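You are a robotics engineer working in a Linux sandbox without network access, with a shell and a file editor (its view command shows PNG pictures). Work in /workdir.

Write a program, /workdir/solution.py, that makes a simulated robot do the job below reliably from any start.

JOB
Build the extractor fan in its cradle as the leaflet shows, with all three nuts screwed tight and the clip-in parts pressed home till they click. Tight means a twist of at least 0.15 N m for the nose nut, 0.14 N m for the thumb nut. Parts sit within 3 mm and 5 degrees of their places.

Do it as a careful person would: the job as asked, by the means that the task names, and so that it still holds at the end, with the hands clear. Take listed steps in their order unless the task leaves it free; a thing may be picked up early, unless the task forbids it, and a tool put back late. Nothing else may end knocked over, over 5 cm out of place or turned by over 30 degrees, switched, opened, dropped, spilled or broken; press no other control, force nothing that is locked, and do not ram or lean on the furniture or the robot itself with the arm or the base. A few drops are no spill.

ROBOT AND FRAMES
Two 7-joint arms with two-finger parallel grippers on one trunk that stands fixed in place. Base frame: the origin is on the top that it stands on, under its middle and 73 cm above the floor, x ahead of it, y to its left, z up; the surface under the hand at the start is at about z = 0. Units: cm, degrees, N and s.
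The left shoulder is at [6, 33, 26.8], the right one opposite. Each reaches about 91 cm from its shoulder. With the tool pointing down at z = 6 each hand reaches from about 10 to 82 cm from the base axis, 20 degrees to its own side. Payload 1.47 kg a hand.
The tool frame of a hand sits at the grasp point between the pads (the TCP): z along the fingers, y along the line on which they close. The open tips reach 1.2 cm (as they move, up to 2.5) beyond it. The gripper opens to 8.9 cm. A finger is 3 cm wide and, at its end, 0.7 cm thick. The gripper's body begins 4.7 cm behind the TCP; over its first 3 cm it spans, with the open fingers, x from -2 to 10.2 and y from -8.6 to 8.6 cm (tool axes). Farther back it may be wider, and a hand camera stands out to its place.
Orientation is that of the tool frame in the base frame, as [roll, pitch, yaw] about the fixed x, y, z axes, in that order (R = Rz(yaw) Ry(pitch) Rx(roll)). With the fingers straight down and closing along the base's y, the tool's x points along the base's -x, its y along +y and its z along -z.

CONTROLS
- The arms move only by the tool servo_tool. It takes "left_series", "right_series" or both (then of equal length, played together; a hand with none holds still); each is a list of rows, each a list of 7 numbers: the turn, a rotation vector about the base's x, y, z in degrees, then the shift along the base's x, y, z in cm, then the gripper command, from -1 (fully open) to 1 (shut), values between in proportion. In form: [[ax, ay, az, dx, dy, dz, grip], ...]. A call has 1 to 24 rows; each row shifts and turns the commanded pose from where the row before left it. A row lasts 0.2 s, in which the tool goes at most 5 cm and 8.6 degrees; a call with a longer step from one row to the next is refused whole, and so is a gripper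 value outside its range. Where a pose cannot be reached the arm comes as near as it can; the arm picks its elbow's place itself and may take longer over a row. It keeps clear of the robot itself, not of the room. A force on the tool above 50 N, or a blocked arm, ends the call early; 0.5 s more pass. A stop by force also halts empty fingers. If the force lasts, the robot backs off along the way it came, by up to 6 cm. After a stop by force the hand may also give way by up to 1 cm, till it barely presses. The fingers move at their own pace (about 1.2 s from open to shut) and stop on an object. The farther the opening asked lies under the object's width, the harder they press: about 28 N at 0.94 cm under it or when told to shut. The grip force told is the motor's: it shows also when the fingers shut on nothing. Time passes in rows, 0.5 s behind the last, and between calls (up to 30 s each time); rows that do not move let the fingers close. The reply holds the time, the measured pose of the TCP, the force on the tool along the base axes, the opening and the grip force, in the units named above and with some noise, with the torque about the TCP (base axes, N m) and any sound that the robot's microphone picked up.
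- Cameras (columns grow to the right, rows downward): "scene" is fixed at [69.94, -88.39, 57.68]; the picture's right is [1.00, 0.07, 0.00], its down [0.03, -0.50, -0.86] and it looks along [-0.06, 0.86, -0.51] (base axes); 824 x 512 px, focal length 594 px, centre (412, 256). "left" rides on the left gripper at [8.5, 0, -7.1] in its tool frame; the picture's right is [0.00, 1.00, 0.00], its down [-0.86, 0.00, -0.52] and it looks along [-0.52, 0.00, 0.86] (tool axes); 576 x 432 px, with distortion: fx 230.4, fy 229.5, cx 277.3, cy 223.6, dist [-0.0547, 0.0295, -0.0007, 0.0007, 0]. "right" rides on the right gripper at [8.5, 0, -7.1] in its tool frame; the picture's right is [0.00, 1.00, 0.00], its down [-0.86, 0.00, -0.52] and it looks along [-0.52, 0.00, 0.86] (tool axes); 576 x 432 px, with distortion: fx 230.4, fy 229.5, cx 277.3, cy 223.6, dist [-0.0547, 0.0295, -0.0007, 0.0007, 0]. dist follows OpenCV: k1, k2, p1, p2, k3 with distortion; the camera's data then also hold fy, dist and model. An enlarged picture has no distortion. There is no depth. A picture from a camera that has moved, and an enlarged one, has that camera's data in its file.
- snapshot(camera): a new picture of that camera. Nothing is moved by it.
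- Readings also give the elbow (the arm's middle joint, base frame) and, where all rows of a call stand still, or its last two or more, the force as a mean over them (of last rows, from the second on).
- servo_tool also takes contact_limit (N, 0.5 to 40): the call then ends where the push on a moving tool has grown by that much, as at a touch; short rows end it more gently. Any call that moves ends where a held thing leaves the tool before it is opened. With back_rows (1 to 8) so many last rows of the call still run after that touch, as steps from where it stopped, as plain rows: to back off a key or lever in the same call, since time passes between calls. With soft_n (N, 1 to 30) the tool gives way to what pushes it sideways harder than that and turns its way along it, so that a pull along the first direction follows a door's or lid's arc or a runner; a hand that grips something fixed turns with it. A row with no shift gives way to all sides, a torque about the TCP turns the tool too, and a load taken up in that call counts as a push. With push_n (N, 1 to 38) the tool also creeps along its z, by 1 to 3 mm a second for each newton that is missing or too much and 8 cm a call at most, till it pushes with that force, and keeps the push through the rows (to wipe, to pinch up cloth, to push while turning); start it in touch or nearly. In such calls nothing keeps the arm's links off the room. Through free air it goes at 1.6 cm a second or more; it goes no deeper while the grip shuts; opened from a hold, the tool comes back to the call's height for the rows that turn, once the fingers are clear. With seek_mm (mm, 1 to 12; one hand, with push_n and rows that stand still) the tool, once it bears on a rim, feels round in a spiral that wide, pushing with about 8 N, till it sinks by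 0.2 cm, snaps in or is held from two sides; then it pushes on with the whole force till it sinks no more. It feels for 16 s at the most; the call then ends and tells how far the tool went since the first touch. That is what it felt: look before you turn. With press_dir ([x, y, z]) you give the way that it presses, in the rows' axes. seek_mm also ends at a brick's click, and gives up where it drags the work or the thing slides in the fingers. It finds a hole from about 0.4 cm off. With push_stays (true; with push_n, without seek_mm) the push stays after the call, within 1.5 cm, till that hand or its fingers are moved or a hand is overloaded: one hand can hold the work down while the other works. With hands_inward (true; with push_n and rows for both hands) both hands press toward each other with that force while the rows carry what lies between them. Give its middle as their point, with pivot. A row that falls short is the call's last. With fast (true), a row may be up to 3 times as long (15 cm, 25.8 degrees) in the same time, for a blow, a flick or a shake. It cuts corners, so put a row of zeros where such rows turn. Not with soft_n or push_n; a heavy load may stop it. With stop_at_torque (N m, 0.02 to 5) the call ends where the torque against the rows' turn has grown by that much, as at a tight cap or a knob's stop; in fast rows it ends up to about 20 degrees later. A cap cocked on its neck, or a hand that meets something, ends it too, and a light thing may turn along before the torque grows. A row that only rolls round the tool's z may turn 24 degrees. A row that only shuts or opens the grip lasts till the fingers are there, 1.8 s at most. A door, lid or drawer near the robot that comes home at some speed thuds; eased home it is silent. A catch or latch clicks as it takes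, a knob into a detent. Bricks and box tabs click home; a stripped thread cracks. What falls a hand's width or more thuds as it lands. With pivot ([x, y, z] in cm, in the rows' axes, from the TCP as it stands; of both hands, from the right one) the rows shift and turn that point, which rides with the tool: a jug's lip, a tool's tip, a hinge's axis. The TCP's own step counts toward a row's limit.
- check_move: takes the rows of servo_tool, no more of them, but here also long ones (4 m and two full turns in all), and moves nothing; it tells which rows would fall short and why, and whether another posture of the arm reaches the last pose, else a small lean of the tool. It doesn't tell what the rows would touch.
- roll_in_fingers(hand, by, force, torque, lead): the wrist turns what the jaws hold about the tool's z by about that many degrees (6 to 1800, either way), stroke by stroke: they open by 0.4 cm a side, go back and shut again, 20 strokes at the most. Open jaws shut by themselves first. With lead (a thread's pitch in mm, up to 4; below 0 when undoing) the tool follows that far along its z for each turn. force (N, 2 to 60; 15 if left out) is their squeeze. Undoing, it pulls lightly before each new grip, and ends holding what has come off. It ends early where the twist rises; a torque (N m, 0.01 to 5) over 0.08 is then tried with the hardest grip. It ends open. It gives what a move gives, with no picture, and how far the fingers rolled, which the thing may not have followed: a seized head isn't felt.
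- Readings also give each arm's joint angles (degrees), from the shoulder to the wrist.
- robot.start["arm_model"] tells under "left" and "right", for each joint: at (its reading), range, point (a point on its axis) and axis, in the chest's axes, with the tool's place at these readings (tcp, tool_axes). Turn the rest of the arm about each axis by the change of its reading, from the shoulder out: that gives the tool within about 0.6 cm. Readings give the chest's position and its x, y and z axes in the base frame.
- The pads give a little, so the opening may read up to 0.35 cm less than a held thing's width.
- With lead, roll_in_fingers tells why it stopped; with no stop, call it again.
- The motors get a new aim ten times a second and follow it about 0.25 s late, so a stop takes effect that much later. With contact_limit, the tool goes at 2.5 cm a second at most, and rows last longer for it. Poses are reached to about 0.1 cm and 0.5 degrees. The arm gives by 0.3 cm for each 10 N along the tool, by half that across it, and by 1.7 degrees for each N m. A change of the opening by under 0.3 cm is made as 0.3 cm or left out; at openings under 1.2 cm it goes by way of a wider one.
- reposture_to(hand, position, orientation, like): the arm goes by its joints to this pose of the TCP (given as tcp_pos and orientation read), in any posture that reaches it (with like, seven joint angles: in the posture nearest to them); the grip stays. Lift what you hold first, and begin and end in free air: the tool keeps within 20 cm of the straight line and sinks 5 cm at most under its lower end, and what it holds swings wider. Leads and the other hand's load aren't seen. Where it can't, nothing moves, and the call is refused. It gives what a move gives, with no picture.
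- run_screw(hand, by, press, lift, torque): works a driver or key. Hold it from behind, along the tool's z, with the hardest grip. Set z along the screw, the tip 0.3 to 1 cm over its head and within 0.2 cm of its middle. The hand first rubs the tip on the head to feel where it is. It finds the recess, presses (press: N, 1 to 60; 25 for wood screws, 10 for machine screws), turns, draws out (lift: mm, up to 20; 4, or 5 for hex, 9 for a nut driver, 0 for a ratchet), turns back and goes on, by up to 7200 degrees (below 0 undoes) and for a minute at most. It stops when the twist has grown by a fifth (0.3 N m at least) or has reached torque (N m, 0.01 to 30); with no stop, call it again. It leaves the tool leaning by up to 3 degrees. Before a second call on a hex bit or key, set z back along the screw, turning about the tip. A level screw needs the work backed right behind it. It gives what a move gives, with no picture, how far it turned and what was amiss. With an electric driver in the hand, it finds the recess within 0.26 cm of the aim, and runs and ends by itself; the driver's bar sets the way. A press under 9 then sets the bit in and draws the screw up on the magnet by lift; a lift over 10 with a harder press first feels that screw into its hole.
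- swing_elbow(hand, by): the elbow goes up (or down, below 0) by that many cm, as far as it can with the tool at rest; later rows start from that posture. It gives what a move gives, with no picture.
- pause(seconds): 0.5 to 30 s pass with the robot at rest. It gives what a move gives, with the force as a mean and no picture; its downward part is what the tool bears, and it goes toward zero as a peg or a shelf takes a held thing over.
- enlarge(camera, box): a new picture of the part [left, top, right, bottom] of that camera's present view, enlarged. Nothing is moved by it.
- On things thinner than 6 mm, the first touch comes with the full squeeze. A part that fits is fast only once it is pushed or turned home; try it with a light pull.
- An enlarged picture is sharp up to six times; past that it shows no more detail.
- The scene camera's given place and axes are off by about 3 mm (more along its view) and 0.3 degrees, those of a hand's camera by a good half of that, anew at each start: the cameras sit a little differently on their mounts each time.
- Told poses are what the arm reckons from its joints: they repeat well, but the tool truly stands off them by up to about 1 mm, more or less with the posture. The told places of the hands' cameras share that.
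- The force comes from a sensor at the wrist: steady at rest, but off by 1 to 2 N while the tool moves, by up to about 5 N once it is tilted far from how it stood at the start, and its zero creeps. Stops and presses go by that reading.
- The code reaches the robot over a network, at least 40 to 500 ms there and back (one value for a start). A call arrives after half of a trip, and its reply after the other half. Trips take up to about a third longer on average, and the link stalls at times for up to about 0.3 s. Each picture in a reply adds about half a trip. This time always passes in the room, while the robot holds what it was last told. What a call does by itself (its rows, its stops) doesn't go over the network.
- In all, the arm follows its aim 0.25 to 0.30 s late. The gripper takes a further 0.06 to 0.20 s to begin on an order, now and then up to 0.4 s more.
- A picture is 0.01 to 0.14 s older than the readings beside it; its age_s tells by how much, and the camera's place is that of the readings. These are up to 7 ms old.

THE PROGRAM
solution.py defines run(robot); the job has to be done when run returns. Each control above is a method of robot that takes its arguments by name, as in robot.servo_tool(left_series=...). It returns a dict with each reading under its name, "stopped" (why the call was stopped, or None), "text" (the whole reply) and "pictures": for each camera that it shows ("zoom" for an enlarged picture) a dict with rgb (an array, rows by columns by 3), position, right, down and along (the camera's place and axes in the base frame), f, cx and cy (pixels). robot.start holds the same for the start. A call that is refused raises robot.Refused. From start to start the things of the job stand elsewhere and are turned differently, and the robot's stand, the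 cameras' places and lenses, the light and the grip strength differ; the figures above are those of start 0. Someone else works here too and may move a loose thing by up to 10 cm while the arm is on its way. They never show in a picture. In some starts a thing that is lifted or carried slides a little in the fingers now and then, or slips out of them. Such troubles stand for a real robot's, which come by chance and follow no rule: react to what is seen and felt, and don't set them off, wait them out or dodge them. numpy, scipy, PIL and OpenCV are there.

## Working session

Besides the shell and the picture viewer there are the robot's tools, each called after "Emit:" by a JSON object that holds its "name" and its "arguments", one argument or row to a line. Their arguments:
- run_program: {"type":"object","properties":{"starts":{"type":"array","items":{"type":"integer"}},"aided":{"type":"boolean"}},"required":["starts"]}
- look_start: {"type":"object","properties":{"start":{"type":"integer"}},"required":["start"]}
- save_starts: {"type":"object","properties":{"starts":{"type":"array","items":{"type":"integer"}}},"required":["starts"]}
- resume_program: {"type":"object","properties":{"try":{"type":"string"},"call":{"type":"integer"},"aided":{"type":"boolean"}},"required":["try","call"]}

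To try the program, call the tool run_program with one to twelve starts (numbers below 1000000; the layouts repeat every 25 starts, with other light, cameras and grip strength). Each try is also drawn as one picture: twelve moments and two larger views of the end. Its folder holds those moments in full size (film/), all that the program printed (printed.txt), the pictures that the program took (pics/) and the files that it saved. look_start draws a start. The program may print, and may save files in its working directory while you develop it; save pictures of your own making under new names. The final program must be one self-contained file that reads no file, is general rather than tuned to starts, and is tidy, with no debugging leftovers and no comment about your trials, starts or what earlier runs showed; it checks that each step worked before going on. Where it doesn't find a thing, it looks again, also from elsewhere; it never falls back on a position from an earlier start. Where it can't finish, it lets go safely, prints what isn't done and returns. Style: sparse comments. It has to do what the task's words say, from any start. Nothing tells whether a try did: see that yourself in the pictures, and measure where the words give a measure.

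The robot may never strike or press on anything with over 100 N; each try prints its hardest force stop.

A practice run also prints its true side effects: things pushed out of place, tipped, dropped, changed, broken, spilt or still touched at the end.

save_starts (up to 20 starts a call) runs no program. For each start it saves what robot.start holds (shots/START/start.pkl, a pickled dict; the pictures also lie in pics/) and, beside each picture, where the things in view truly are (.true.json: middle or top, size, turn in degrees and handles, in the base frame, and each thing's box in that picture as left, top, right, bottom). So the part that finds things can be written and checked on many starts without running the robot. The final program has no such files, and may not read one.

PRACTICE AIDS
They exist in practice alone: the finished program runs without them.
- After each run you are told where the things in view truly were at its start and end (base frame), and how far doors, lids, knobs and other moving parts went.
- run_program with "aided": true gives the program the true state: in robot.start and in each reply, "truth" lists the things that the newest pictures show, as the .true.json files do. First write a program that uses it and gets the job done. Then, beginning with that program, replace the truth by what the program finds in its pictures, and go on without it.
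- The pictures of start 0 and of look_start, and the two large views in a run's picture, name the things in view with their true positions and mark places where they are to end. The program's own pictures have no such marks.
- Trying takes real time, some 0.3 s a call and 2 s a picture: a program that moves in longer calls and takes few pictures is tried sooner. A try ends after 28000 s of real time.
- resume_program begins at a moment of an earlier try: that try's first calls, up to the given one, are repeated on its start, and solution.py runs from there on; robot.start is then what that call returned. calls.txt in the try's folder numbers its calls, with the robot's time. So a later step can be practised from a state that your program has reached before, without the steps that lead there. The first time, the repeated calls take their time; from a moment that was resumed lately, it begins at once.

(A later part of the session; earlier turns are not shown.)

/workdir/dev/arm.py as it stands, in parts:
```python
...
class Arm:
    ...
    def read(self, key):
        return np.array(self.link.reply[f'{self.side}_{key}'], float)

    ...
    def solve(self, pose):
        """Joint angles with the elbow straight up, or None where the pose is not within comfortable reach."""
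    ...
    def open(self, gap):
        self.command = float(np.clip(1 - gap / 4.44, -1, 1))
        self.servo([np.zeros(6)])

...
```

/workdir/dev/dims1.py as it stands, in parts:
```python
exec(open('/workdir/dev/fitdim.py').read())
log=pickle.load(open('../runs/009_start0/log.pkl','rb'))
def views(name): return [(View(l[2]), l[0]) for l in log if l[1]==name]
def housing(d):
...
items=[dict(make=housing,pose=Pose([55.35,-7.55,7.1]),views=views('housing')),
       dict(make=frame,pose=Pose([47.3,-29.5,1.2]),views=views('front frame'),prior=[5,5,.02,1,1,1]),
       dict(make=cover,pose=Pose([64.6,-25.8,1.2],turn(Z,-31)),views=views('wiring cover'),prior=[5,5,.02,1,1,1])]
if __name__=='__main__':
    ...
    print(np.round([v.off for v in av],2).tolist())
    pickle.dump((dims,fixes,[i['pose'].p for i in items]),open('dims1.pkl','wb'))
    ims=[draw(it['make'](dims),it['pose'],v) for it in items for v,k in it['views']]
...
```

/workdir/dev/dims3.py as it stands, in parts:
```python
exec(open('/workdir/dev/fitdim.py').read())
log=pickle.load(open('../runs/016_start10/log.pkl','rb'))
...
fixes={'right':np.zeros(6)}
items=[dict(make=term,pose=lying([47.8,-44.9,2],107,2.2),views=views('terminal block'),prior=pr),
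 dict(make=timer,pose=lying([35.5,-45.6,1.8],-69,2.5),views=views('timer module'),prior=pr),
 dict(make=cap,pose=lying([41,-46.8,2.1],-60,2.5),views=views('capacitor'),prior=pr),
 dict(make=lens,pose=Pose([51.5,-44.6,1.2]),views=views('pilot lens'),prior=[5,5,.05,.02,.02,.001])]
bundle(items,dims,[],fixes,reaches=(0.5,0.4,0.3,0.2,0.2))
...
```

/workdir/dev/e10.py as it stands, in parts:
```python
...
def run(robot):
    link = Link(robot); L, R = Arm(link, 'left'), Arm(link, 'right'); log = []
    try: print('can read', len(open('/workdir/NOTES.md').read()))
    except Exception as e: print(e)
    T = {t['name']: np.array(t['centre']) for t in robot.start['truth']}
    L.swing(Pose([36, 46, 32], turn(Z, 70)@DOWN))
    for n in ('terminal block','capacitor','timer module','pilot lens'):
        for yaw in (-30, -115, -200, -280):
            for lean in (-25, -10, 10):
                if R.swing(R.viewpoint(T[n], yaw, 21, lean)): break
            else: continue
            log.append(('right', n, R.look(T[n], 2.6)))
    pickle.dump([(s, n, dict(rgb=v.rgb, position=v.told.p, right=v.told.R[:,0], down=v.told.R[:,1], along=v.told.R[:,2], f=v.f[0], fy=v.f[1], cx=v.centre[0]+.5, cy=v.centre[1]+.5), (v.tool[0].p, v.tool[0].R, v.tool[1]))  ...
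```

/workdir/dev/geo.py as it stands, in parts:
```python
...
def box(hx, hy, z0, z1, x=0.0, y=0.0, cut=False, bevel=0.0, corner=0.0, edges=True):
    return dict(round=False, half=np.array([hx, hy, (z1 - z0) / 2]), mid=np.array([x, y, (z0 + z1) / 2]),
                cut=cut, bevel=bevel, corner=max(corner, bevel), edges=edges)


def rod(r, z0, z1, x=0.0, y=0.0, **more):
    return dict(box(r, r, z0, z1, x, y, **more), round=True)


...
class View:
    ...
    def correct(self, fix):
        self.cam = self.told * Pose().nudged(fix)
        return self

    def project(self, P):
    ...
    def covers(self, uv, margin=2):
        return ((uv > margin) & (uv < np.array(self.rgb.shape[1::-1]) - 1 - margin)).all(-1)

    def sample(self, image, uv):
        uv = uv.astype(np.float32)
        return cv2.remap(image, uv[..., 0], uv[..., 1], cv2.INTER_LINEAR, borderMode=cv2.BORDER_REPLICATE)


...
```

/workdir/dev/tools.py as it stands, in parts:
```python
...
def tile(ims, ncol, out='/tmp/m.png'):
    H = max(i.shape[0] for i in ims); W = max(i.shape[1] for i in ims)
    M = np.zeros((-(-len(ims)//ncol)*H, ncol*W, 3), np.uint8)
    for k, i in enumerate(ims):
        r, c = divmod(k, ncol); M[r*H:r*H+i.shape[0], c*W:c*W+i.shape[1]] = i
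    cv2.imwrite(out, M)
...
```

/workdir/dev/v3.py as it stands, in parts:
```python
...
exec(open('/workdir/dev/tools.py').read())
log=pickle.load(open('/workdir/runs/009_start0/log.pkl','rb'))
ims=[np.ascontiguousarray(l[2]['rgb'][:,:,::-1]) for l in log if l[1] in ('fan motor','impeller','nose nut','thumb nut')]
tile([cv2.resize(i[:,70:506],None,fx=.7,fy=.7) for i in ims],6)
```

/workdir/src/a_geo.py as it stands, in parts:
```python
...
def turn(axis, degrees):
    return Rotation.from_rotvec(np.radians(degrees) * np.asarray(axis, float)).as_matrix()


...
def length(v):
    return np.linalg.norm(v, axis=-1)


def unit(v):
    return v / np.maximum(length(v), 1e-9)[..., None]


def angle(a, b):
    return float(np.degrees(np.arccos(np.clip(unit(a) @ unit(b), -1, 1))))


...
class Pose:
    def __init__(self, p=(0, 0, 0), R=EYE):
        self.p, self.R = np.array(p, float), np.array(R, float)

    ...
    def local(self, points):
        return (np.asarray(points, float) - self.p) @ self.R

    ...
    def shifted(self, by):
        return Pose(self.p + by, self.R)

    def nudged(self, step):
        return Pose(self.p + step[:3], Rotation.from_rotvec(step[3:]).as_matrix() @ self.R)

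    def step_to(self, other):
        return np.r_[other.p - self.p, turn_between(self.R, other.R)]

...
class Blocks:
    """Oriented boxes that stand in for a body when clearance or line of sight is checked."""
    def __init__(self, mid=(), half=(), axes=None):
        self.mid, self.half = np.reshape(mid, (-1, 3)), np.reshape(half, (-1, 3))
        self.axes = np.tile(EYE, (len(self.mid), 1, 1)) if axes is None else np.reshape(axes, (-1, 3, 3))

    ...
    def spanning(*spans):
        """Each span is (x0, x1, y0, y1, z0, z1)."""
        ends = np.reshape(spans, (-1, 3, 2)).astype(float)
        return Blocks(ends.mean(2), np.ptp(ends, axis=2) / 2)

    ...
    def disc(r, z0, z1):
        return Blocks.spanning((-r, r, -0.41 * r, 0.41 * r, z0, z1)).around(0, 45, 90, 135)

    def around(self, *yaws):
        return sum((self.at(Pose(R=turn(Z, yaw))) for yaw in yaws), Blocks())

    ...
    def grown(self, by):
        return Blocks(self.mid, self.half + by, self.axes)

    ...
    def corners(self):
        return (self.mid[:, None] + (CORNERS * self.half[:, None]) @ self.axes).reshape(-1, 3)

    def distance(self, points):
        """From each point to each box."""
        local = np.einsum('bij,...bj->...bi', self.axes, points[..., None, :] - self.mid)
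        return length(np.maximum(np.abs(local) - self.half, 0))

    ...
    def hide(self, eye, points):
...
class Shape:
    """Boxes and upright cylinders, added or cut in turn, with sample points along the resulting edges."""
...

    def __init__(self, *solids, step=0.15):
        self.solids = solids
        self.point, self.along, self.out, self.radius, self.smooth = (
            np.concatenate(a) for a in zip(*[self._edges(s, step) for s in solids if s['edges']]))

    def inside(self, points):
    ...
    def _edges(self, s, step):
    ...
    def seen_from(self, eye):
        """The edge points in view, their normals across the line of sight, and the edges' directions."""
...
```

View /tmp/m.png

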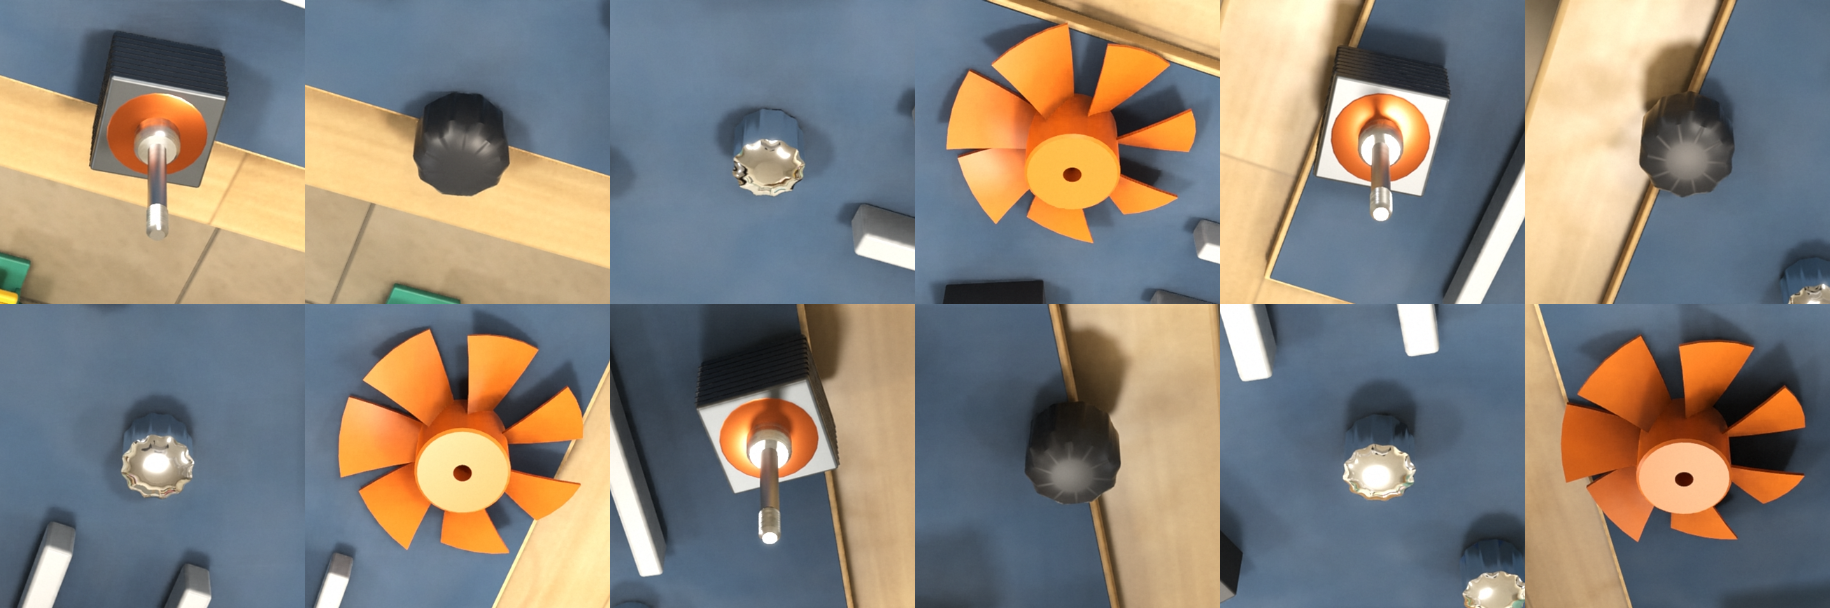

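```bash
cd /workdir/dev; python3 - <<'E'
s=open('../src/a_geo.py').read()
s=s.replace('''    def __init__(self, *solids, step=0.15):
        self.solids = solids
        self.point, self.along, self.out, self.radius, self.smooth = (
            np.concatenate(a) for a in zip(*[self._edges(s, step) for s in solids if s['edges']]))
''','''    def __init__(self, *solids, wires=(), step=0.15):
        self.solids = solids
        edges = [self._edges(s, step) for s in solids if s['edges']]
        edges += [((w[1:] + w[:-1]) / 2, unit(w[1:] - w[:-1]), 0 * w[1:], 0 * w[1:, 0], np.zeros(len(w) - 1, bool))
                  for w in wires]
        self.point, self.along, self.out, self.radius, self.smooth = (np.concatenate(a) for a in zip(*edges))
''')
open('../src/a_geo.py','w').write(s)
E
cat > dims4.py <<'E'
exec(open('/workdir/dev/fitdim.py').read())
from scipy.optimize import least_squares
log=pickle.load(open('../runs/009_start0/log.pkl','rb'))
_,fixes,_=pickle.load(open('dims1.pkl','rb'))
V=[View(l[2]).correct(fixes['left']) for l in log if l[1]=='impeller']
c=np.array([41.48,14.41,1.2])
# space carving in cylinder coordinates: where do all views see orange?
ims=[]
for r in (4.4,3.6,2.8,2.0):
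    a=np.radians(np.arange(0,360,.3)); z=np.arange(2.8,-.4,-.02)
    P=c+np.stack(np.broadcast_arrays(r*np.cos(a)[None],r*np.sin(a)[None],z[:,None]),-1)
    m=[]
    for v in V:
        s=v.sample(v.image,v.project(P)); m.append((s[...,0]-s[...,2])/(s[...,0]+1)>0.52)
    im=(np.stack(m,-1)*255).astype(np.uint8)
    for zz in (0,1,2): cv2.line(im,(0,int((2.8-zz)/.02)),(1200,int((2.8-zz)/.02)),(128,128,128))
    for aa in range(0,360,20): cv2.putText(im,str(aa),(int(aa/.3),10),0,.35,(128,128,128)); cv2.line(im,(int(aa/.3),0),(int(aa/.3),160),(128,128,128))
    ims.append(im)
tile(ims,1)
E
python3 dims4.py
```

```text
(no output)
```

View /tmp/m.png

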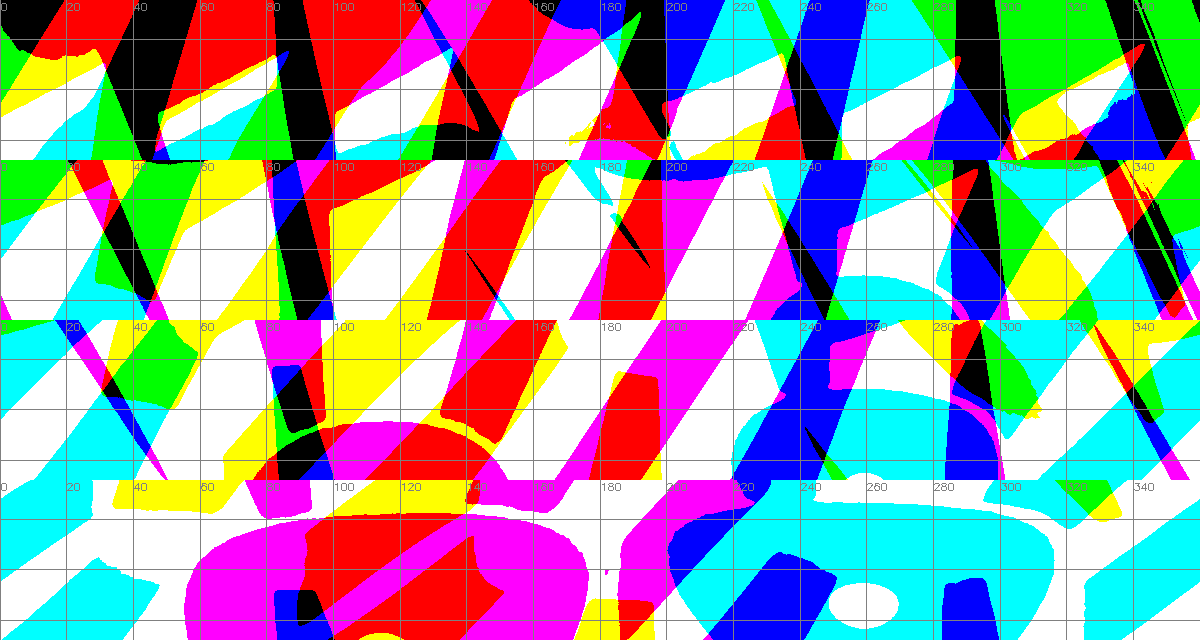

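```bash
cd /workdir; cat > src/c_vision.py <<'E'


# ---------------------------------------------------------------- vision

class View:
    """A picture, with the place of its camera and the blocks of the hand that stand in it."""

    def __init__(self, picture, hand=Blocks()):
        self.image = picture['rgb'].astype(np.float32)
        self.size = np.array(self.image.shape[1::-1])
        axes = np.array([picture[k] for k in ('right', 'down', 'along')], float).T
        self.cam = Pose(picture['position'], Rotation.from_matrix(axes).as_matrix())
        self.f = np.array([picture['f'], picture.get('fy') or picture['f']])
        self.centre = np.array([picture['cx'], picture['cy']]) - 0.5
        self.dist = picture.get('dist')
        self.hand = hand

    def project(self, points):
        q = self.cam.local(points)
        xy = q[..., :2] / np.maximum(q[..., 2:], 0.5)
        if self.dist is not None:
            k1, k2, p1, p2, _ = self.dist
            x, y = xy[..., 0], xy[..., 1]
            r2 = x * x + y * y
            g = 1 + k1 * r2 + k2 * r2 * r2
            xy = np.stack([x * g + 2 * p1 * x * y + p2 * (r2 + 2 * x * x),
                           y * g + 2 * p2 * x * y + p1 * (r2 + 2 * y * y)], -1)
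        return xy * self.f + self.centre

    def shows(self, points, others=Blocks()):
        uv = self.project(points)
        return ((uv > 4) & (uv < self.size - 5)).all(-1) & ~(self.hand + others).hide(self.cam.p, points)

    def colours(self, points):
        uv = np.atleast_3d(self.project(points).astype(np.float32).T).T
        return cv2.remap(self.image, uv, None, cv2.INTER_LINEAR, borderMode=cv2.BORDER_REPLICATE).reshape(points.shape)

    def edges(self, shape, pose, reach, others):
        """For each edge point in view: its normal, how far along that the picture shows the edge, and how clearly."""
        point, normal, along = shape.seen_from(pose.local(self.cam.p))
        shown = self.shows(pose(point), others)
        if shown.sum() < 4:
            return np.zeros((0, 3)), np.zeros((0, 3)), np.zeros(0), np.zeros(0), 1.0
        P, N, T = pose(point[shown]), normal[shown] @ pose.R.T, along[shown] @ pose.R.T
        pixel = np.median(self.cam.local(P)[:, 2]) / self.f[0]
        ds = max(0.6 * pixel, reach / 10)
        n = max(4, int(np.ceil(reach / ds))) + 2
        line = P[:, None] + N[:, None] * (np.arange(-n, n + 1) * ds)[:, None]
        profile = sum(self.colours(line + T[:, None] * k * pixel) for k in (-1.5, 0, 1.5)) / 3
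        slope = length(profile[:, 3:] + profile[:, 2:-1] - profile[:, 1:-2] - profile[:, :-3])
        slope /= profile.mean((1, 2))[:, None] + 25
        s = (np.arange(1, slope.shape[1] - 1) - n + 1.5) * ds
        inner = slope[:, 1:-1]
        peak = (inner >= slope[:, 2:]) & (inner > slope[:, :-2])
        merit = np.minimum(inner, 0.5 + 0.1 * inner) * np.exp(-0.5 * (s / (0.6 * n * ds)) ** 2) * peak
        k = merit.argmax(1)
        a, b, c = (slope[np.arange(len(P)), k + i] for i in range(3))
        offset = s[k] + ds * np.clip(0.5 * (a - c) / np.minimum(a - 2 * b + c, -1e-6), -0.5, 0.5)
        return P, N, offset, np.clip((b - 0.04) / 0.15, 0, 1) * peak.any(1), pixel


def belief(shift, tilt, R=EYE):
    """Information matrix for a pose that is known to these spreads (cm, degrees) along the axes R."""
    axes = np.kron(np.eye(2), R)
    return axes @ np.diag(np.r_[np.ones(3) * shift, np.radians(np.ones(3) * tilt)] ** -2.0) @ axes.T


def fit(shape, pose, views, reaches, prior=belief(2, 30), others=Blocks(), anchor=None):
    """Draws a shape's edges onto the edges in the pictures. Gives the pose and the share of its edges that match."""
    anchor = anchor or pose
    for reach in reaches:
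        H, g, match = prior.copy(), prior @ pose.step_to(anchor), []
        for view in views:
            P, N, offset, clear, pixel = view.edges(shape, pose, reach, others)
            J = np.c_[N, np.cross(P - pose.p, N)]
            weight = clear / (1 + (offset / (0.4 * reach + 0.5 * pixel)) ** 2) ** 2 / (0.04 + pixel) ** 2
            H += J.T @ (J * weight[:, None])
            g += J.T @ (weight * offset)
            match += list(clear * np.exp(-0.5 * (offset / (0.03 + 0.5 * pixel + 0.15 * reach)) ** 2))
        pose = pose.nudged(np.linalg.solve(H, g))
    return pose, sum(match) / (len(match) + 5)
E
cat > dev/ld.py <<'E'
import pickle, glob, json, sys, time
for _f in sorted(glob.glob('/workdir/src/[a-z]_*.py')): exec(compile(open(_f).read(), _f, 'exec'))
np.set_printoptions(precision=2, suppress=True, linewidth=170)
def tile(ims, ncol, out='/tmp/m.png', scale=1):
    ims=[cv2.resize(np.ascontiguousarray(i),None,fx=scale,fy=scale,interpolation=cv2.INTER_AREA if scale<1 else cv2.INTER_CUBIC) for i in ims]
    H = max(i.shape[0] for i in ims); W = max(i.shape[1] for i in ims)
    M = np.zeros((-(-len(ims)//ncol)*H, ncol*W, 3), np.uint8)
    for k, i in enumerate(ims):
        r, c = divmod(k, ncol); M[r*H:r*H+i.shape[0], c*W:c*W+i.shape[1]] = i
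    cv2.imwrite(out, M)
def draw(shape, pose, view, others=Blocks(), im=None, size=12):
    im = view.image.astype(np.uint8)[:, :, ::-1].copy() if im is None else im
    P, N, d, w, px = view.edges(shape, pose, 0.1, others)
    for p, dd, ww in zip(view.project(P), d, w):
        cv2.circle(im, (int(round(p[0]*16)), int(round(p[1]*16))), size, (0, 255, 0) if ww > 0.3 and abs(dd) < 0.04+px/2 else (0, 0, 255), -1, cv2.LINE_AA, 4)
    return im
def show(p): return f"{np.round(p.p,2)} {np.round(Rotation.from_matrix(p.R).as_euler('xyz',degrees=True),1)}"
E
cat > dev/dims4.py <<'E'
exec(open('/workdir/dev/ld.py').read())
log=pickle.load(open('/workdir/runs/009_start0/log.pkl','rb'))
_,fixes,_=pickle.load(open('/workdir/dev/dims1.pkl','rb'))
V=[View(l[2]) for l in log if l[1]=='impeller']
for v in V: v.cam=v.cam*Pose().nudged(fixes['left'])
def shape(q):
    R,a,z0,z1,ra0,ra1,rz0,rz1=q; wires=[]
    for k in range(7):
        pol=lambda r,an,z: np.stack([r*np.cos(np.radians(an+k*360/7)),r*np.sin(np.radians(an+k*360/7)),z],-1)
        t=np.linspace(0,1,9); tip=pol(R+0*t,a*(2*t-1),z0+(z1-z0)*t)
        wires+=[tip,np.linspace(pol(1.8,np.array(ra0),np.array(rz0)),tip[0],9),np.linspace(pol(1.8,np.array(ra1),np.array(rz1)),tip[-1],9)]
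    return Shape(rod(1.6,0,2.8,bevel=.05),rod(.33,0,2.8,cut=True),wires=wires)
q=np.array([4.6,17.5,.1,1.5,-17.5,17.5,.1,1.5]); pose=Pose([41.48,14.41,1.2],turn(Z,65.5))
for reach in (.4,.3,.3,.2,.2,.15,.1,.1,.1):
    pose,s=fit(shape(q),pose,V,[reach],belief([1,1,.02],[1,1,20]))
    H=np.diag(1/np.array([.1,2,.1,.1,3,3,.2,.2])**2); g=np.zeros(8)
    for v in V:
        P,N,d,w,px=v.edges(shape(q),pose,reach,Blocks()); base=shape(q); L=pose.local(P)
        idx=np.linalg.norm(L[:,None]-base.point[None],axis=2).argmin(1)
        J=np.stack([(((shape(q+1e-3*e).point-base.point)[idx]@pose.R.T)*N).sum(1)/1e-3 for e in np.eye(8)],1)
        w=w/(1+(d/(.4*reach))**2)**2/.05**2; H+=J.T@(J*w[:,None]); g+=J.T@(w*d)
    q=q+np.linalg.solve(H,g); print(q,show(pose),round(s,2))
tile([draw(shape(q),pose,v) for v in V],3,scale=.8)
E
python3 dev/dims4.py
```

```text
[  4.61  17.48   0.17   1.45 -21.04  14.64   0.24   1.44] [41.43 14.41  1.22] [-0.4 -0.1 64.4] 0.66
[  4.61  17.47   0.19   1.45 -21.65  13.85   0.25   1.45] [41.4  14.4   1.22] [-0.3 -0.1 64.4] 0.79
[  4.61  17.45   0.2    1.45 -22.07  13.54   0.24   1.45] [41.39 14.4   1.22] [-0.2 -0.1 64.5] 0.8
[  4.6   17.44   0.21   1.46 -22.25  13.17   0.23   1.46] [41.39 14.4   1.22] [-0.1 -0.1 64.5] 0.79
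[  4.6   17.41   0.22   1.46 -22.49  12.99   0.22   1.47] [41.39 14.4   1.22] [-0.1 -0.1 64.6] 0.79
[  4.6   17.39   0.22   1.47 -22.6   12.88   0.22   1.48] [41.39 14.4   1.22] [-0.  -0.1 64.6] 0.79
[  4.6   17.39   0.22   1.47 -22.64  12.84   0.22   1.48] [41.39 14.4   1.22] [-0.  -0.1 64.6] 0.8
[  4.6   17.39   0.22   1.47 -22.68  12.81   0.22   1.48] [41.39 14.4   1.22] [-0.  -0.1 64.6] 0.8
[  4.6   17.39   0.22   1.47 -22.71  12.78   0.22   1.48] [41.39 14.4   1.22] [-0.  -0.1 64.7] 0.8
```

```bash
cd /workdir; cat > src/b_parts.py <<'E'


# ---------------------------------------------------------------- the kit, as the leaflet shows it

UPRIGHT, ON_SIDE, ON_END, UPTURNED = EYE, turn(X, 90), turn(Y, 90), turn(X, 180)


class Kind:
    """A part's model. Its origin is the middle of its underside.

    spin: the turn about z that leaves it alike (0: round). handles: (span, axes that the jaws may close along).
    tips: how high over its underside the fingertips are when it is fitted. rests: how it may lie, likeliest first.
    """

    def __init__(self, name, tone, shape, body, spin, tips=0.0, handles=None, rests=(UPRIGHT, ON_SIDE, UPTURNED)):
        self.name, self.tone, self.shape, self.body = name, tone, shape, body
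        self.spin, self.tips, self.rests = spin, tips, rests
        self.handles = [(Blocks.spanning(s), axes) for s, axes in handles] if handles else [(body[:1], (0, 1, 2))]
        self.middle = (body.corners.min(0) + body.corners.max(0)) / 2
        self.radius = length(body.corners - self.middle).max()


def span(hx, hy, z0, z1, x=0.0, y=0.0):
    return x - hx, x + hx, y - hy, y + hy, z0, z1


def blade(k):
    u, r = np.linspace(-1, 1, 8), np.linspace(1.9, 4.6, 8)
    for u, r in ((u, 4.6 + 0 * u), (0 * r - 1, r), (0 * r + 1, r)):
        a = np.radians(k * 360 / 7 + 17.5 * u - 1.75 * (4.6 - r))
        yield np.c_[r * np.cos(a), r * np.sin(a), 0.85 + 0.63 * u]


def nut(name, tone, r, top):
    shape = Shape(rod(r, 0, 1.55, bevel=0.12), rod(0.6 * r, 1.55, top, edges=False), rod(0.3, 0, 1, cut=True))
    return Kind(name, tone, shape, Blocks.disc(r, 0, top), 0, 0.3, [(span(r, r, 0, 1.55), (0, 1))])


def module(name, tone, hx, hy, top):
    return Kind(name, tone, Shape(box(hx, hy, 0, top, bevel=0.08)), Blocks.spanning(span(hx, hy, 0, top)), 180, 1.05,
                rests=(ON_SIDE, UPRIGHT, ON_END))


STUDS = [(-6.95, 6.95), (6.95, -6.95)]
NOTCHES = [-5.0, -2.5, 0.0, 2.5, 5.0]
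BOARD = -10.59
PLATE_HEIGHT, MAT_HEIGHT = 7.1, 1.2

HOUSING = Kind('housing', 'white', Shape(
    box(10.5, 8, -0.3, 0, x=-2.5, edges=False), rod(5.3, -5.8, 0, edges=False), rod(5, -5.8, 0, cut=True),
    box(1.95, 7.6, 0, 1, x=BOARD, bevel=0.03), box(0.86, 1.56, 0.2, 1, BOARD, -4.6, cut=True),
    box(0.66, 1.86, 0.2, 1, BOARD, 4.4, cut=True), rod(0.95, 0.2, 1, BOARD, cut=True),
    box(2.21, 2.21, -5.5, -3.8, bevel=0.03), box(1.85, 1.85, -5.2, -3.8, cut=True),
    *[rod(0.21, 0, 5.43, x, y, bevel=0.05) for x, y in STUDS], step=0.3),
    Blocks.spanning((5, 8, -8, 8, -0.3, 0), (-13, -8, -8, 8, -0.3, 0), span(1.95, 7.6, 0, 1, BOARD),
                    *[span(0.21, 0.21, 0, 5.43, x, y) for x, y in STUDS])
    + Blocks.spanning((5, 8, -8, 8, -0.3, 0)).around(90, 180, 270)
    + Blocks.spanning((5, 5.9, -2.4, 2.4, -5.8, 0)).around(*range(0, 360, 45)), 360, rests=(UPRIGHT,))
CRADLE = Blocks.spanning((-13.9, 9, 6.5, 9.1, -5.9, -0.3), (-13.9, 9, 8.1, 9.1, -5.9, 0.05),
                         (-13.9, 9, -9.1, -6.5, -5.9, -0.3), (-13.9, 9, -9.1, -8.1, -5.9, 0.05))
MAT = Kind('mat', 'mat', Shape(box(15.8, 42.5, -1.2, 0), step=0.8), Blocks.spanning(span(15.8, 42.5, -1.2, 0)), 180)
MAT_UNDER_HOUSING = Pose([-2, 0, MAT_HEIGHT - PLATE_HEIGHT])

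MOTOR = Kind('motor', 'dark', Shape(
    box(1.78, 1.78, 0, 2.8, bevel=0.05), rod(1.55, 2.8, 2.87, bevel=0.03), rod(0.62, 2.87, 3.7, bevel=0.05),
    rod(0.29, 3.7, 7.4, bevel=0.05)),
    Blocks.spanning(span(1.8, 1.8, 0, 2.8), span(0.6, 0.6, 2.8, 3.7), span(0.3, 0.3, 3.7, 7.4)), 90, 1.7,
    [(span(1.8, 1.8, 0, 2.8), (0, 1))], rests=(UPRIGHT, ON_SIDE))
HOOD = Kind('hood', 'dark', Shape(
    box(2.19, 2.19, 0, 2, bevel=0.05), box(1.85, 1.85, 0, 1.6, cut=True), rod(0.8, 1.6, 2, cut=True)),
    Blocks.spanning(span(2.2, 2.2, 0, 2)), 90, 0.4)
IMPELLER = Kind('impeller', 'orange', Shape(
    rod(1.61, 0, 2.8, bevel=0.05), rod(0.33, 0, 2.8, cut=True), wires=[w for k in range(7) for w in blade(k)]),
    Blocks.disc(1.6, 0, 2.8) + Blocks.disc(4.6, 0.1, 1.55), 360 / 7, 1.8,
    [(span(1.65, 1.65, 1.55, 2.8), (0, 1))], rests=(UPRIGHT,))
NOSE_NUT = nut('nose nut', 'dark', 1.37, 1.9)
THUMB_NUT = nut('thumb nut', 'chrome', 1.02, 1.8)
TIMER = module('timer module', 'blue', 1.8, 0.6, 2.5)
TERMINAL = module('terminal block', 'green', 1.5, 0.8, 2.2)
CAPACITOR = Kind('capacitor', 'yellow', Shape(rod(0.905, 0.12, 2.4), rod(0.785, 0, 2.52)),
                 Blocks.disc(0.9, 0, 2.5), 0, 1.05, [(span(0.9, 0.9, 0, 2.5), (0, 1, 2))], rests=(ON_SIDE, UPRIGHT))
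COVER = Kind('wiring cover', 'white', Shape(
    box(2.34, 8, 0, 3.6, bevel=0.03, corner=0.3), box(2, 7.65, 0, 3, cut=True), rod(0.52, 3, 3.6, cut=True), step=0.3),
    Blocks.spanning(span(2.35, 8, 0, 3.6)), 180, 1.2, [(span(2.35, 2, 0, 3.6), (0, 2))])
FRAME = Kind('front frame', 'white', Shape(
    box(8.02, 8.02, 0, 4.4, bevel=0.03, corner=0.5), box(6.2, 5.8, 0, 4.4, cut=True),
    *[box(0.49, 6.55, 3.7, 4.4, x, cut=True) for x in NOTCHES], *[rod(0.29, 0, 4.4, x, y, cut=True) for x, y in STUDS],
    step=0.3),
    Blocks.spanning(span(0.9, 8, 0, 4.4, x=7.1), span(8, 1.1, 0, 4.4, y=6.9)).around(0, 180), 180, 1.6,
    [(span(0.9, 2, 0, 4.4, x=s * 7.1), (0,)) for s in (-1, 1)] + [(span(2, 1.1, 0, 4.4, y=s * 6.9), (1,)) for s in (-1, 1)],
    rests=(UPRIGHT,))
LENS = Kind('pilot lens', 'red', Shape(rod(0.8, 0.45, 1.36), rod(0.51, 1.36, 1.65), rod(0.47, 0, 0.45), step=0.12),
            Blocks.disc(0.8, 0.45, 1.65) + Blocks.spanning(span(0.45, 0.45, 0, 0.45)), 0, 0.6,
            [(span(0.8, 0.8, 0.45, 1.4), (0, 1))])
SLAT = Kind('slat', 'white', Shape(box(0.45, 6.49, 0, 1.59, bevel=0.05), step=0.3),
            Blocks.spanning(span(0.45, 6.5, 0, 1.6)), 180, 0.3, [(span(0.45, 2, 0, 1.6), (0, 2))], rests=(UPRIGHT, ON_END))
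KIT = [FRAME, COVER, *[SLAT] * 5, IMPELLER, MOTOR, HOOD, NOSE_NUT, THUMB_NUT, THUMB_NUT, TERMINAL, CAPACITOR, TIMER, LENS]
E
cat > dev/t1.py <<'E'
exec(open('/workdir/dev/ld.py').read())
NAMES={'fan motor':MOTOR,'motor hood':HOOD,'grille slat':SLAT,**{k.name:k for k in KIT}}
def truth(s):
    seen={}
    for c in ['scene','right','left']:
        for t in json.load(open(f'/workdir/shots/{s}/pics/000_{c}.true.json'))['things']: seen[(t['name'],tuple(t['centre']))]=t
    return [(NAMES[t['name']],t) for t in seen.values() if t['name'] in NAMES]
def survey(s,what='survey'):
    return [(l[0],View(l[2])) for l in pickle.load(open(f'/workdir/runs/015_start{s}/log.pkl','rb')) if l[1]==what]
if __name__=='__main__':
  import collections
  D=collections.defaultdict(list)
  for s in range(12):
    H=np.array([55.3-5*(s in(4,10)),-7.5-5*(s==10),7.1]); T=truth(s)
    for side,v in survey(s):
        G=np.stack(np.meshgrid(np.arange(-28,17,.5),np.arange(-50,50,.5),[-5.9]),-1).reshape(-1,3)
        ok=v.shows(G+H); on=(abs(G[:,0]+2)<15)&(abs(G[:,1])<42); off=((abs(G[:,0]+2)>16.5)|(abs(G[:,1])>43))&(abs(G[:,1])>25)
        L=np.log(v.colours(G+H)+8); F=lambda L: np.stack([L[...,2]-L[...,0],L[...,1]-(L[...,0]+L[...,2])/2,L.mean(-1)],-1)
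        m=np.median(F(L[ok&on&(abs(G[:,1])>12)]),0); w=np.median(F(L[ok&off]),0)
        D['matabs'].append(m[None]); D['woodmed'].append((w-m)[None])
        D['mat'].append(F(L[ok&on&(abs(G[:,1])>33)])[::20]-m); D['wood'].append(F(L[ok&off&(G[:,1]>0)])[::20]-m)
        for k,t in T:
            c=np.array(t['centre']); 
            if k is not MOTOR: c[2]=t['foot_top_z'][1]-.15
            else: c[2]-=1.5
            r={FRAME:7.1,IMPELLER:1,HOOD:1.5,COVER:1.5,MOTOR:1.7}.get(k,.25)
            a=np.radians(np.arange(4)*90+t['yaw']); P=c+r*np.c_[np.cos(a),np.sin(a),0*a]
            if v.shows(P).all() and length(c[:2]-H[:2])>12: D[k.name].append(F(np.log(v.colours(P)+8))-m)
  for k,a in D.items():
    a=np.concatenate(a); print(f'{k:15s}',len(a),'b',np.percentile(a[:,0],[3,25,50,75,97]),'g',np.percentile(a[:,1],[3,50,97]),'l',np.percentile(a[:,2],[3,25,50,75,97]))
E
python3 dev/t1.py
```

```text
matabs          96 b [0.31 0.35 0.45 0.49 0.52] g [-0.01  0.01  0.02] l [4.14 4.46 4.54 4.61 4.79]
woodmed         96 b [-0.88 -0.84 -0.8  -0.76 -0.67] g [0.03 0.06 0.09] l [0.37 0.53 0.62 0.67 0.77]
mat             3377 b [-0.45 -0.05  0.01  0.05  0.1 ] g [-0.03  0.    0.02] l [-0.36 -0.03  0.04  0.12  0.9 ]
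wood            2622 b [-0.96 -0.86 -0.8  -0.75 -0.56] g [0.02 0.06 0.11] l [-0.41  0.56  0.63  0.7   0.81]
front frame     96 b [-0.48 -0.44 -0.42 -0.39 -0.36] g [-0.01  0.    0.01] l [0.89 0.91 0.95 0.98 1.02]
capacitor       104 b [-2.02 -1.77 -1.66 -1.51 -1.28] g [0.36 0.5  0.67] l [-0.12  0.22  0.42  0.48  0.58]
wiring cover    96 b [-0.48 -0.46 -0.43 -0.4  -0.37] g [-0.02  0.    0.02] l [0.82 0.93 1.   1.01 1.08]
pilot lens      120 b [-2.23 -2.06 -1.85 -1.13 -0.72] g [-0.7  -0.61 -0.15] l [-0.35 -0.25 -0.11  0.44  0.7 ]
impeller        100 b [-1.72 -1.62 -1.52 -1.42 -1.11] g [0.05 0.09 0.18] l [0.27 0.32 0.39 0.49 0.65]
hood            172 b [-0.43 -0.41 -0.4  -0.39 -0.38] g [-0.03 -0.    0.01] l [-0.28 -0.22 -0.17 -0.09 -0.04]
slat            624 b [-0.46 -0.43 -0.41 -0.4  -0.32] g [-0.01  0.    0.01] l [0.28 0.78 0.83 0.88 0.95]
motor           88 b [-1.62 -0.84 -0.64 -0.36 -0.13] g [-0.09 -0.    0.06] l [-1.16 -0.42  0.02  0.36  0.63]
nose nut        116 b [-0.44 -0.42 -0.4  -0.39 -0.36] g [-0.03 -0.    0.02] l [-0.45 -0.37 -0.3  -0.15  0.09]
thumb nut       292 b [-0.68 -0.63 -0.62 -0.58 -0.5 ] g [0.02 0.04 0.06] l [0.07 0.2  0.29 0.37 0.49]
terminal block  96 b [-0.29 -0.26 -0.24 -0.21 -0.18] g [0.52 0.57 0.8 ] l [-0.08  0.24  0.27  0.32  0.34]
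timer module    104 b [0.22 0.28 0.46 0.59 0.74] g [-0.09 -0.05 -0.02] l [0.07 0.19 0.27 0.33 0.5 ]
```

```bash
cd /workdir; python3 - <<'E'
s=open('src/c_vision.py').read()
s=s.replace('''class View:
''','''# Ranges of (blueness, greenness, brightness) against the mat's colour in the same picture.
TONES = {
    'white': ((-0.58, -0.22), (-0.1, 0.1), (0.35, 9)),
    'dark': ((-0.58, -0.2), (-0.1, 0.1), (-9, 0.35)),
    'chrome': ((-0.72, -0.2), (-0.1, 0.12), (-0.2, 9)),
    'orange': ((-9, -1.05), (-0.2, 0.27), (-0.6, 9)),
    'yellow': ((-9, -1.0), (0.27, 9), (-9, 9)),
    'red': ((-9, -0.6), (-9, -0.2), (-9, 9)),
    'green': ((-0.7, 9), (0.25, 9), (-9, 9)),
    'blue': ((0.17, 9), (-0.3, 0.08), (-9, 9)),
    'grey': ((-0.63, -0.25), (-0.1, 0.1), (-0.3, 9)),
}


def hues(rgb):
    r, g, b = np.moveaxis(np.log(rgb + 8), -1, 0)
    return np.stack([b - r, g - (r + b) / 2, (r + g + b) / 3], -1)


class View:
''')
s=s.replace('''        self.hand = hand

''','''        self.hand = hand
        self.mat = np.array([0.45, 0.0, 4.5])
        pixels = hues(self.image[::6, ::6]).reshape(-1, 3)
        for _ in range(3):
            alike = (np.abs(pixels - self.mat) < [0.17, 0.1, 1.0]).all(1)
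            if alike.mean() > 0.03:
                self.mat = np.median(pixels[alike], 0)

''',1)
s=s.replace('''    def colours(self, points):
        uv = np.atleast_3d(self.project(points).astype(np.float32).T).T
        return cv2.remap(self.image, uv, None, cv2.INTER_LINEAR, borderMode=cv2.BORDER_REPLICATE).reshape(points.shape)
''','''    def colours(self, points):
        uv = np.atleast_3d(self.project(points).astype(np.float32).T).T
        return cv2.remap(self.image, uv, None, cv2.INTER_LINEAR, borderMode=cv2.BORDER_REPLICATE).reshape(points.shape)

    def tone(self, name, points):
        """From 0 to 1: how well the picture's colour at these points fits the tone."""
        low, high = np.transpose(TONES[name])
        hue = hues(self.colours(points)) - self.mat
        return np.clip(np.minimum(hue - low, high - hue) / [0.12, 0.08, 0.2] + 0.5, 0, 1).min(-1)

    def unexplained(self, points, known):
        """Which points of a map fall on picture that neither the hand nor a known thing covers."""
        mask = np.ones(self.image.shape[:2], np.uint8)
        for corners in (self.hand + known).grown(0.1).corners.reshape(-1, 8, 3):
            if self.cam.local(corners)[:, 2].min() > 1:
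                cv2.fillConvexPoly(mask, cv2.convexHull(np.round(self.project(corners)).astype(np.int32)), 0)
        return cv2.remap(mask, self.project(points).astype(np.float32), None, cv2.INTER_NEAREST) > 0
''')
s+='''

def marked_end(kind, pose, view, others):
    """1 where the screws, or the capacitor's print, show the pose's z to be the top, -1 the other way, 0 unseen."""
    hx, hy, hz = kind.handles[0][0].half[0]
    if kind is CAPACITOR:
        a, z = np.meshgrid(np.radians(np.arange(0, 360, 3)), np.arange(-0.6, 0.61, 0.03))
        out = np.stack([np.cos(a), np.sin(a), 0 * a], -1)
        points = pose(hx * out + (hz + z)[..., None] * Z)
        seen = view.shows(points, others) & (((out @ pose.R.T) * unit(view.cam.p - points)).sum(-1) > 0.35)
        red = view.colours(points)[..., 0]
        ink = seen.all(0) & (red < 0.75 * np.percentile(red, 75, axis=0))
        offset = z[ink].mean() if ink.sum() > 15 else 0
        return int(np.sign(offset)) if abs(offset) > 0.1 else 0
    for end in (1, -1):
        face = pose(np.stack(np.broadcast_arrays(np.linspace(-0.85, 0.85, 41)[:, None] * hx,
                                                 np.linspace(-0.5, 0.5, 9) * hy, hz + end * hz), -1))
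        if angle(view.cam.p - face[20, 4], end * pose.R[:, 2]) < 68 and view.shows(face, others).mean() > 0.8:
            blueness = hues(view.colours(face))[..., 0]
            screws = (blueness < np.percentile(blueness, 70) - 0.35).mean()
            return end if screws > 0.1 else -end if screws < 0.03 else 0
    return 0
'''
open('src/c_vision.py','w').write(s)
E
cat > src/d_bench.py <<'E'


# ---------------------------------------------------------------- what lies where

class Thing:
    def __init__(self, kind, pose=None):
        self.kind, self.pose = kind, pose
        self.loose, self.top_known = True, False

    @property
    def body(self):
        return self.kind.body.at(self.pose)

    @property
    def middle(self):
        return self.pose(self.kind.middle)


def centred(kind, middle, R):
    return Pose(middle - R @ kind.middle, R)


class Bench:
    CELL = 0.25
    MAP = np.stack(np.meshgrid(np.arange(22, 80, CELL), np.arange(-64, 50, CELL), 0.0, indexing='ij'), -1)[:, :, 0]

    def __init__(self):
        self.housing, self.mat = Thing(HOUSING), Thing(MAT)
        self.things = [Thing(kind) for kind in KIT]
        self.clutter = Blocks()

    def bodies(self, *without):
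        known = [t.body for t in [self.housing] + self.things if t.pose and t not in without]
        return sum(known, CRADLE.at(self.housing.pose) if self.housing.pose else Blocks())

    def obstacles(self, *without):
        table = Blocks.spanning((-50, 150, -150, 150, -50, self.mat.pose.p[2] - MAT_HEIGHT))
        return self.bodies(*without) + self.clutter + self.mat.body + table

    def off_mat(self, points):
        """How far points lie beyond the mat's edges, along its x and y; below 0 within."""
        return np.abs(self.mat.pose.local(points))[..., :2] - MAT.body.half[0, :2]

    def ground(self, points, margin=0.0):
        return self.mat.pose.p[2] - MAT_HEIGHT * (self.off_mat(points).max(-1) > margin)

    def lowered(self, kind, pose):
        corners = kind.body.at(pose).corners
        return pose.shifted((self.ground(corners) - corners[:, 2]).max() * Z)

    def levelled(self, kind, pose):
        """The nearest pose that lies flat on the mat or the table, if this one nearly does."""
        up = pose.R[2]
        if kind.spin or abs(up[2]) > 0.7:
            face = np.round(up / np.abs(up).max() * 0.51)
        else:
            face = unit(up * [1, 1, 0])
        slack = 3 + 7 / kind.radius
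        if angle(up, face) > slack:
            return None
        R = turn(unit(np.cross(pose.R @ face, Z)), angle(up, face)) @ pose.R
        flat = centred(kind, pose(kind.middle), R)
        bottom = kind.body.at(flat).corners[:, 2].min() if kind.spin or abs(up[2]) > 0.7 else \\
            flat(kind.middle)[2] - kind.handles[0][0].half[0, 0]
        drop = self.ground(flat(kind.middle), 0.3) - bottom
        return flat.shifted(drop * Z) if abs(drop) < 0.45 else None

    def refit(self, thing, pose, views, reaches=(0.5, 0.3, 0.2, 0.12, 0.08)):
        """Fits a loose thing, as lying flat where the pictures allow that."""
        kind, others = thing.kind, self.bodies(thing)
        others = others[others.distance(pose(kind.middle)) < kind.radius + 12]
        free, match = fit(kind.shape, pose, views, reaches, belief([1, 1, 0.3], [10, 10, 20]), others)
        flat = self.levelled(kind, free)
        if flat:
            flat, flat_match = fit(kind.shape, flat, views, reaches[-3:], belief([1, 1, 0.03], [0.1, 0.1, 20]), others)
            if flat_match > 0.88 * match:
                return flat, flat_match
        return free, match

    def tone_map(self, tone, views, height, known):
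        points = self.MAP + np.asarray(height)[..., None] * Z
        total, count = np.zeros((2,) + points.shape[:2], np.float32)
        for view in views:
            seen = view.unexplained(points, known)
            if seen.any():
                part = np.ix_(seen.any(1), seen.any(0))
                total[part] += view.tone(tone, points[part]) * seen[part]
                count += seen
        return (total + 0.003) / (count + 0.01)

    def candidates(self, kind, rest, views, known, floor, most):
        """Places and turns at which the kind's outline from above fits a patch of its tone."""
        body = kind.body.at(centred(kind, 0 * Z, rest))
        rise = body.corners[:, 2].max()
        top = body.corners[:, 2].max() if kind is not HOUSING else -kind.middle[2]
        level = rise + (top if kind.radius > 6 else 0.3 * min(top, 1.5) - 2 * (kind is MOTOR and rest is UPRIGHT))
        tones = self.tone_map(kind.tone, views, floor + level, known)
        if kind is MOTOR:
            tones = np.maximum(tones, self.tone_map('orange', views, floor + level, known))
        n = int(kind.radius / self.CELL) + 5
        grid = np.stack(np.meshgrid(*[np.arange(-n, n + 1) * self.CELL] * 2, -20.0, indexing='ij'), -1)[:, :, 0]
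        period = (kind.spin or 1) if rest is UPRIGHT or rest is UPTURNED else 180
        yaws = np.arange(0, period, np.clip(40 / kind.radius, 5, 22.5))
        scores = []
        for yaw in yaws:
            inside = body.around(yaw).hide(1e5 * Z, grid).astype(np.float32)
            ring = cv2.dilate(inside, np.ones((7, 7))) - inside
            scores.append(cv2.filter2D(tones, -1, inside / inside.sum() - ring / ring.sum()))
        best, which = np.max(scores, 0), np.argmax(scores, 0)
        for _ in range(most):
            i = np.unravel_index(best.argmax(), best.shape)
            if best[i] < 0.15:
                return
            yield best[i], self.MAP[i] + (floor + rise + 0 * best)[i] * Z, yaws[which[i]], yaws
            best[length(self.MAP - self.MAP[i]) < min(kind.radius, 2.5)] = 0

    def guesses(self, kind, rest, middle, yaw, yaws):
        if kind.radius > 8 or kind is SLAT:
            yaws = [yaw, yaw + 90][:1 + (kind is FRAME)]
        poses = [centred(kind, middle, turn(Z, a) @ rest) for a in yaws]
        beyond = self.off_mat(middle)
        if -1 < beyond.max() < kind.radius:
            side = beyond.argmax()
            hinge = np.cross(Z, self.mat.pose.R[:, side]) * np.sign(self.mat.pose.local(middle)[side])
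            poses += [self.lowered(kind, centred(kind, middle, turn(hinge, lean) @ pose.R))
                      for pose in poses for lean in ((12,) if kind.radius > 4.5 else (15, 30))]
        return poses

    def search(self, thing, views, rests):
        """The pose in which the pictures show this thing best, with a score from 0 to 1."""
        kind, known, results = thing.kind, self.bodies(thing), []
        for rest in rests:
            for tone, middle, yaw, yaws in self.candidates(kind, rest, views, known, self.ground(self.MAP), 3):
                near = sorted((v for v in views if v.shows(middle)), key=lambda v: length(v.cam.p - middle))[:3]
                others = known[known.distance(middle) < kind.radius + 12]
                poses = self.guesses(kind, rest, middle, yaw, yaws)
                for reaches, keep in (((0.6, 0.4), 5), ((0.3, 0.2), 2)):
                    fits = [fit(kind.shape, p, near, reaches, belief([1, 1, 0.2], [5, 5, 15]), others) for p in poses]
                    poses = [p for p, _ in sorted(fits, key=lambda f: -f[1])[:keep]]
                for pose in poses:
                    pose, match = self.refit(thing, pose, near, (0.3, 0.2, 0.15, 0.1))
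                    results.append((match * min(1, 0.4 + tone), pose))
                    note('   ', kind.name, round(float(tone), 2), round(match, 2), show(pose), level=2)  # dev
        return max(results, key=lambda r: r[0], default=(0, None))
E
cat > dev/t2.py <<'E'
exec(open('/workdir/dev/t1.py').read().split("if __name__")[0])
VERB=len(sys.argv)==2
def note(*a,level=1):
    if level<=1 or VERB: print(*a)
for s in map(int,sys.argv[1:]):
    b=Bench(); H=Pose([55.3-5*(s in(4,10)),-7.5-5*(s==10),7.1]); b.housing.pose=H; b.mat.pose=H*MAT_UNDER_HOUSING
    log=pickle.load(open(f'/workdir/runs/015_start{s}/log.pkl','rb'))
    V=[View(l[2],Blocks.spanning(*[(-1.6,1.6,a*4.4,a*8,-6,1.3) if a>0 else (-1.6,1.6,-8,-4.4,-6,1.3) for a in(1,-1)]).at(Pose(*l[3][:2]))) for l in log if l[1]=='survey']
    T=truth(s); out=[]; t0=time.time()
    for th in b.things:
        sc,p=b.search(th,V,th.kind.rests[:1+(th.kind is SLAT)])
        if p is None: out.append(f'{th.kind.name} NONE'); continue
        if sc>0.3: th.pose=p
        c=p(th.kind.middle); tt=min([t for k,t in T if k is th.kind],key=lambda t:length(t['centre']-c))
        e=length(tt['centre']-c); dt=p.tilt-tt['tilt']
        if th.kind is SLAT and e>3 and sc>.6: continue
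        if e>.35 or sc<.6 or abs(dt)>4 or VERB: out.append(f"{th.kind.name} score {sc:.2f} err {e:.2f} tilt {p.tilt:.0f}/{tt['tilt']} at {tt['centre']}")
    print('start',s,round(time.time()-t0,1),'s'); print('\n'.join('   '+o for o in out))
E
python3 dev/t2.py 2
```

```text
Traceback (most recent call last):
  File "/workdir/dev/t2.py", line 1, in <module>
    exec(open('/workdir/dev/t1.py').read().split("if __name__")[0])
    ~~~~^^^^^^^^^^^^^^^^^^^^^^^^^^^^^^^^^^^^^^^^^^^^^^^^^^^^^^^^^^^
  File "<string>", line 1, in <module>
  File "<string>", line 2, in <module>
  File "/workdir/src/d_bench.py", line 63
    bottom = kind.body.at(flat).corners[:, 2].min() if kind.spin or abs(up[2]) > 0.7 else \\
                                                                                           ^
SyntaxError: unexpected character after line continuation character
```

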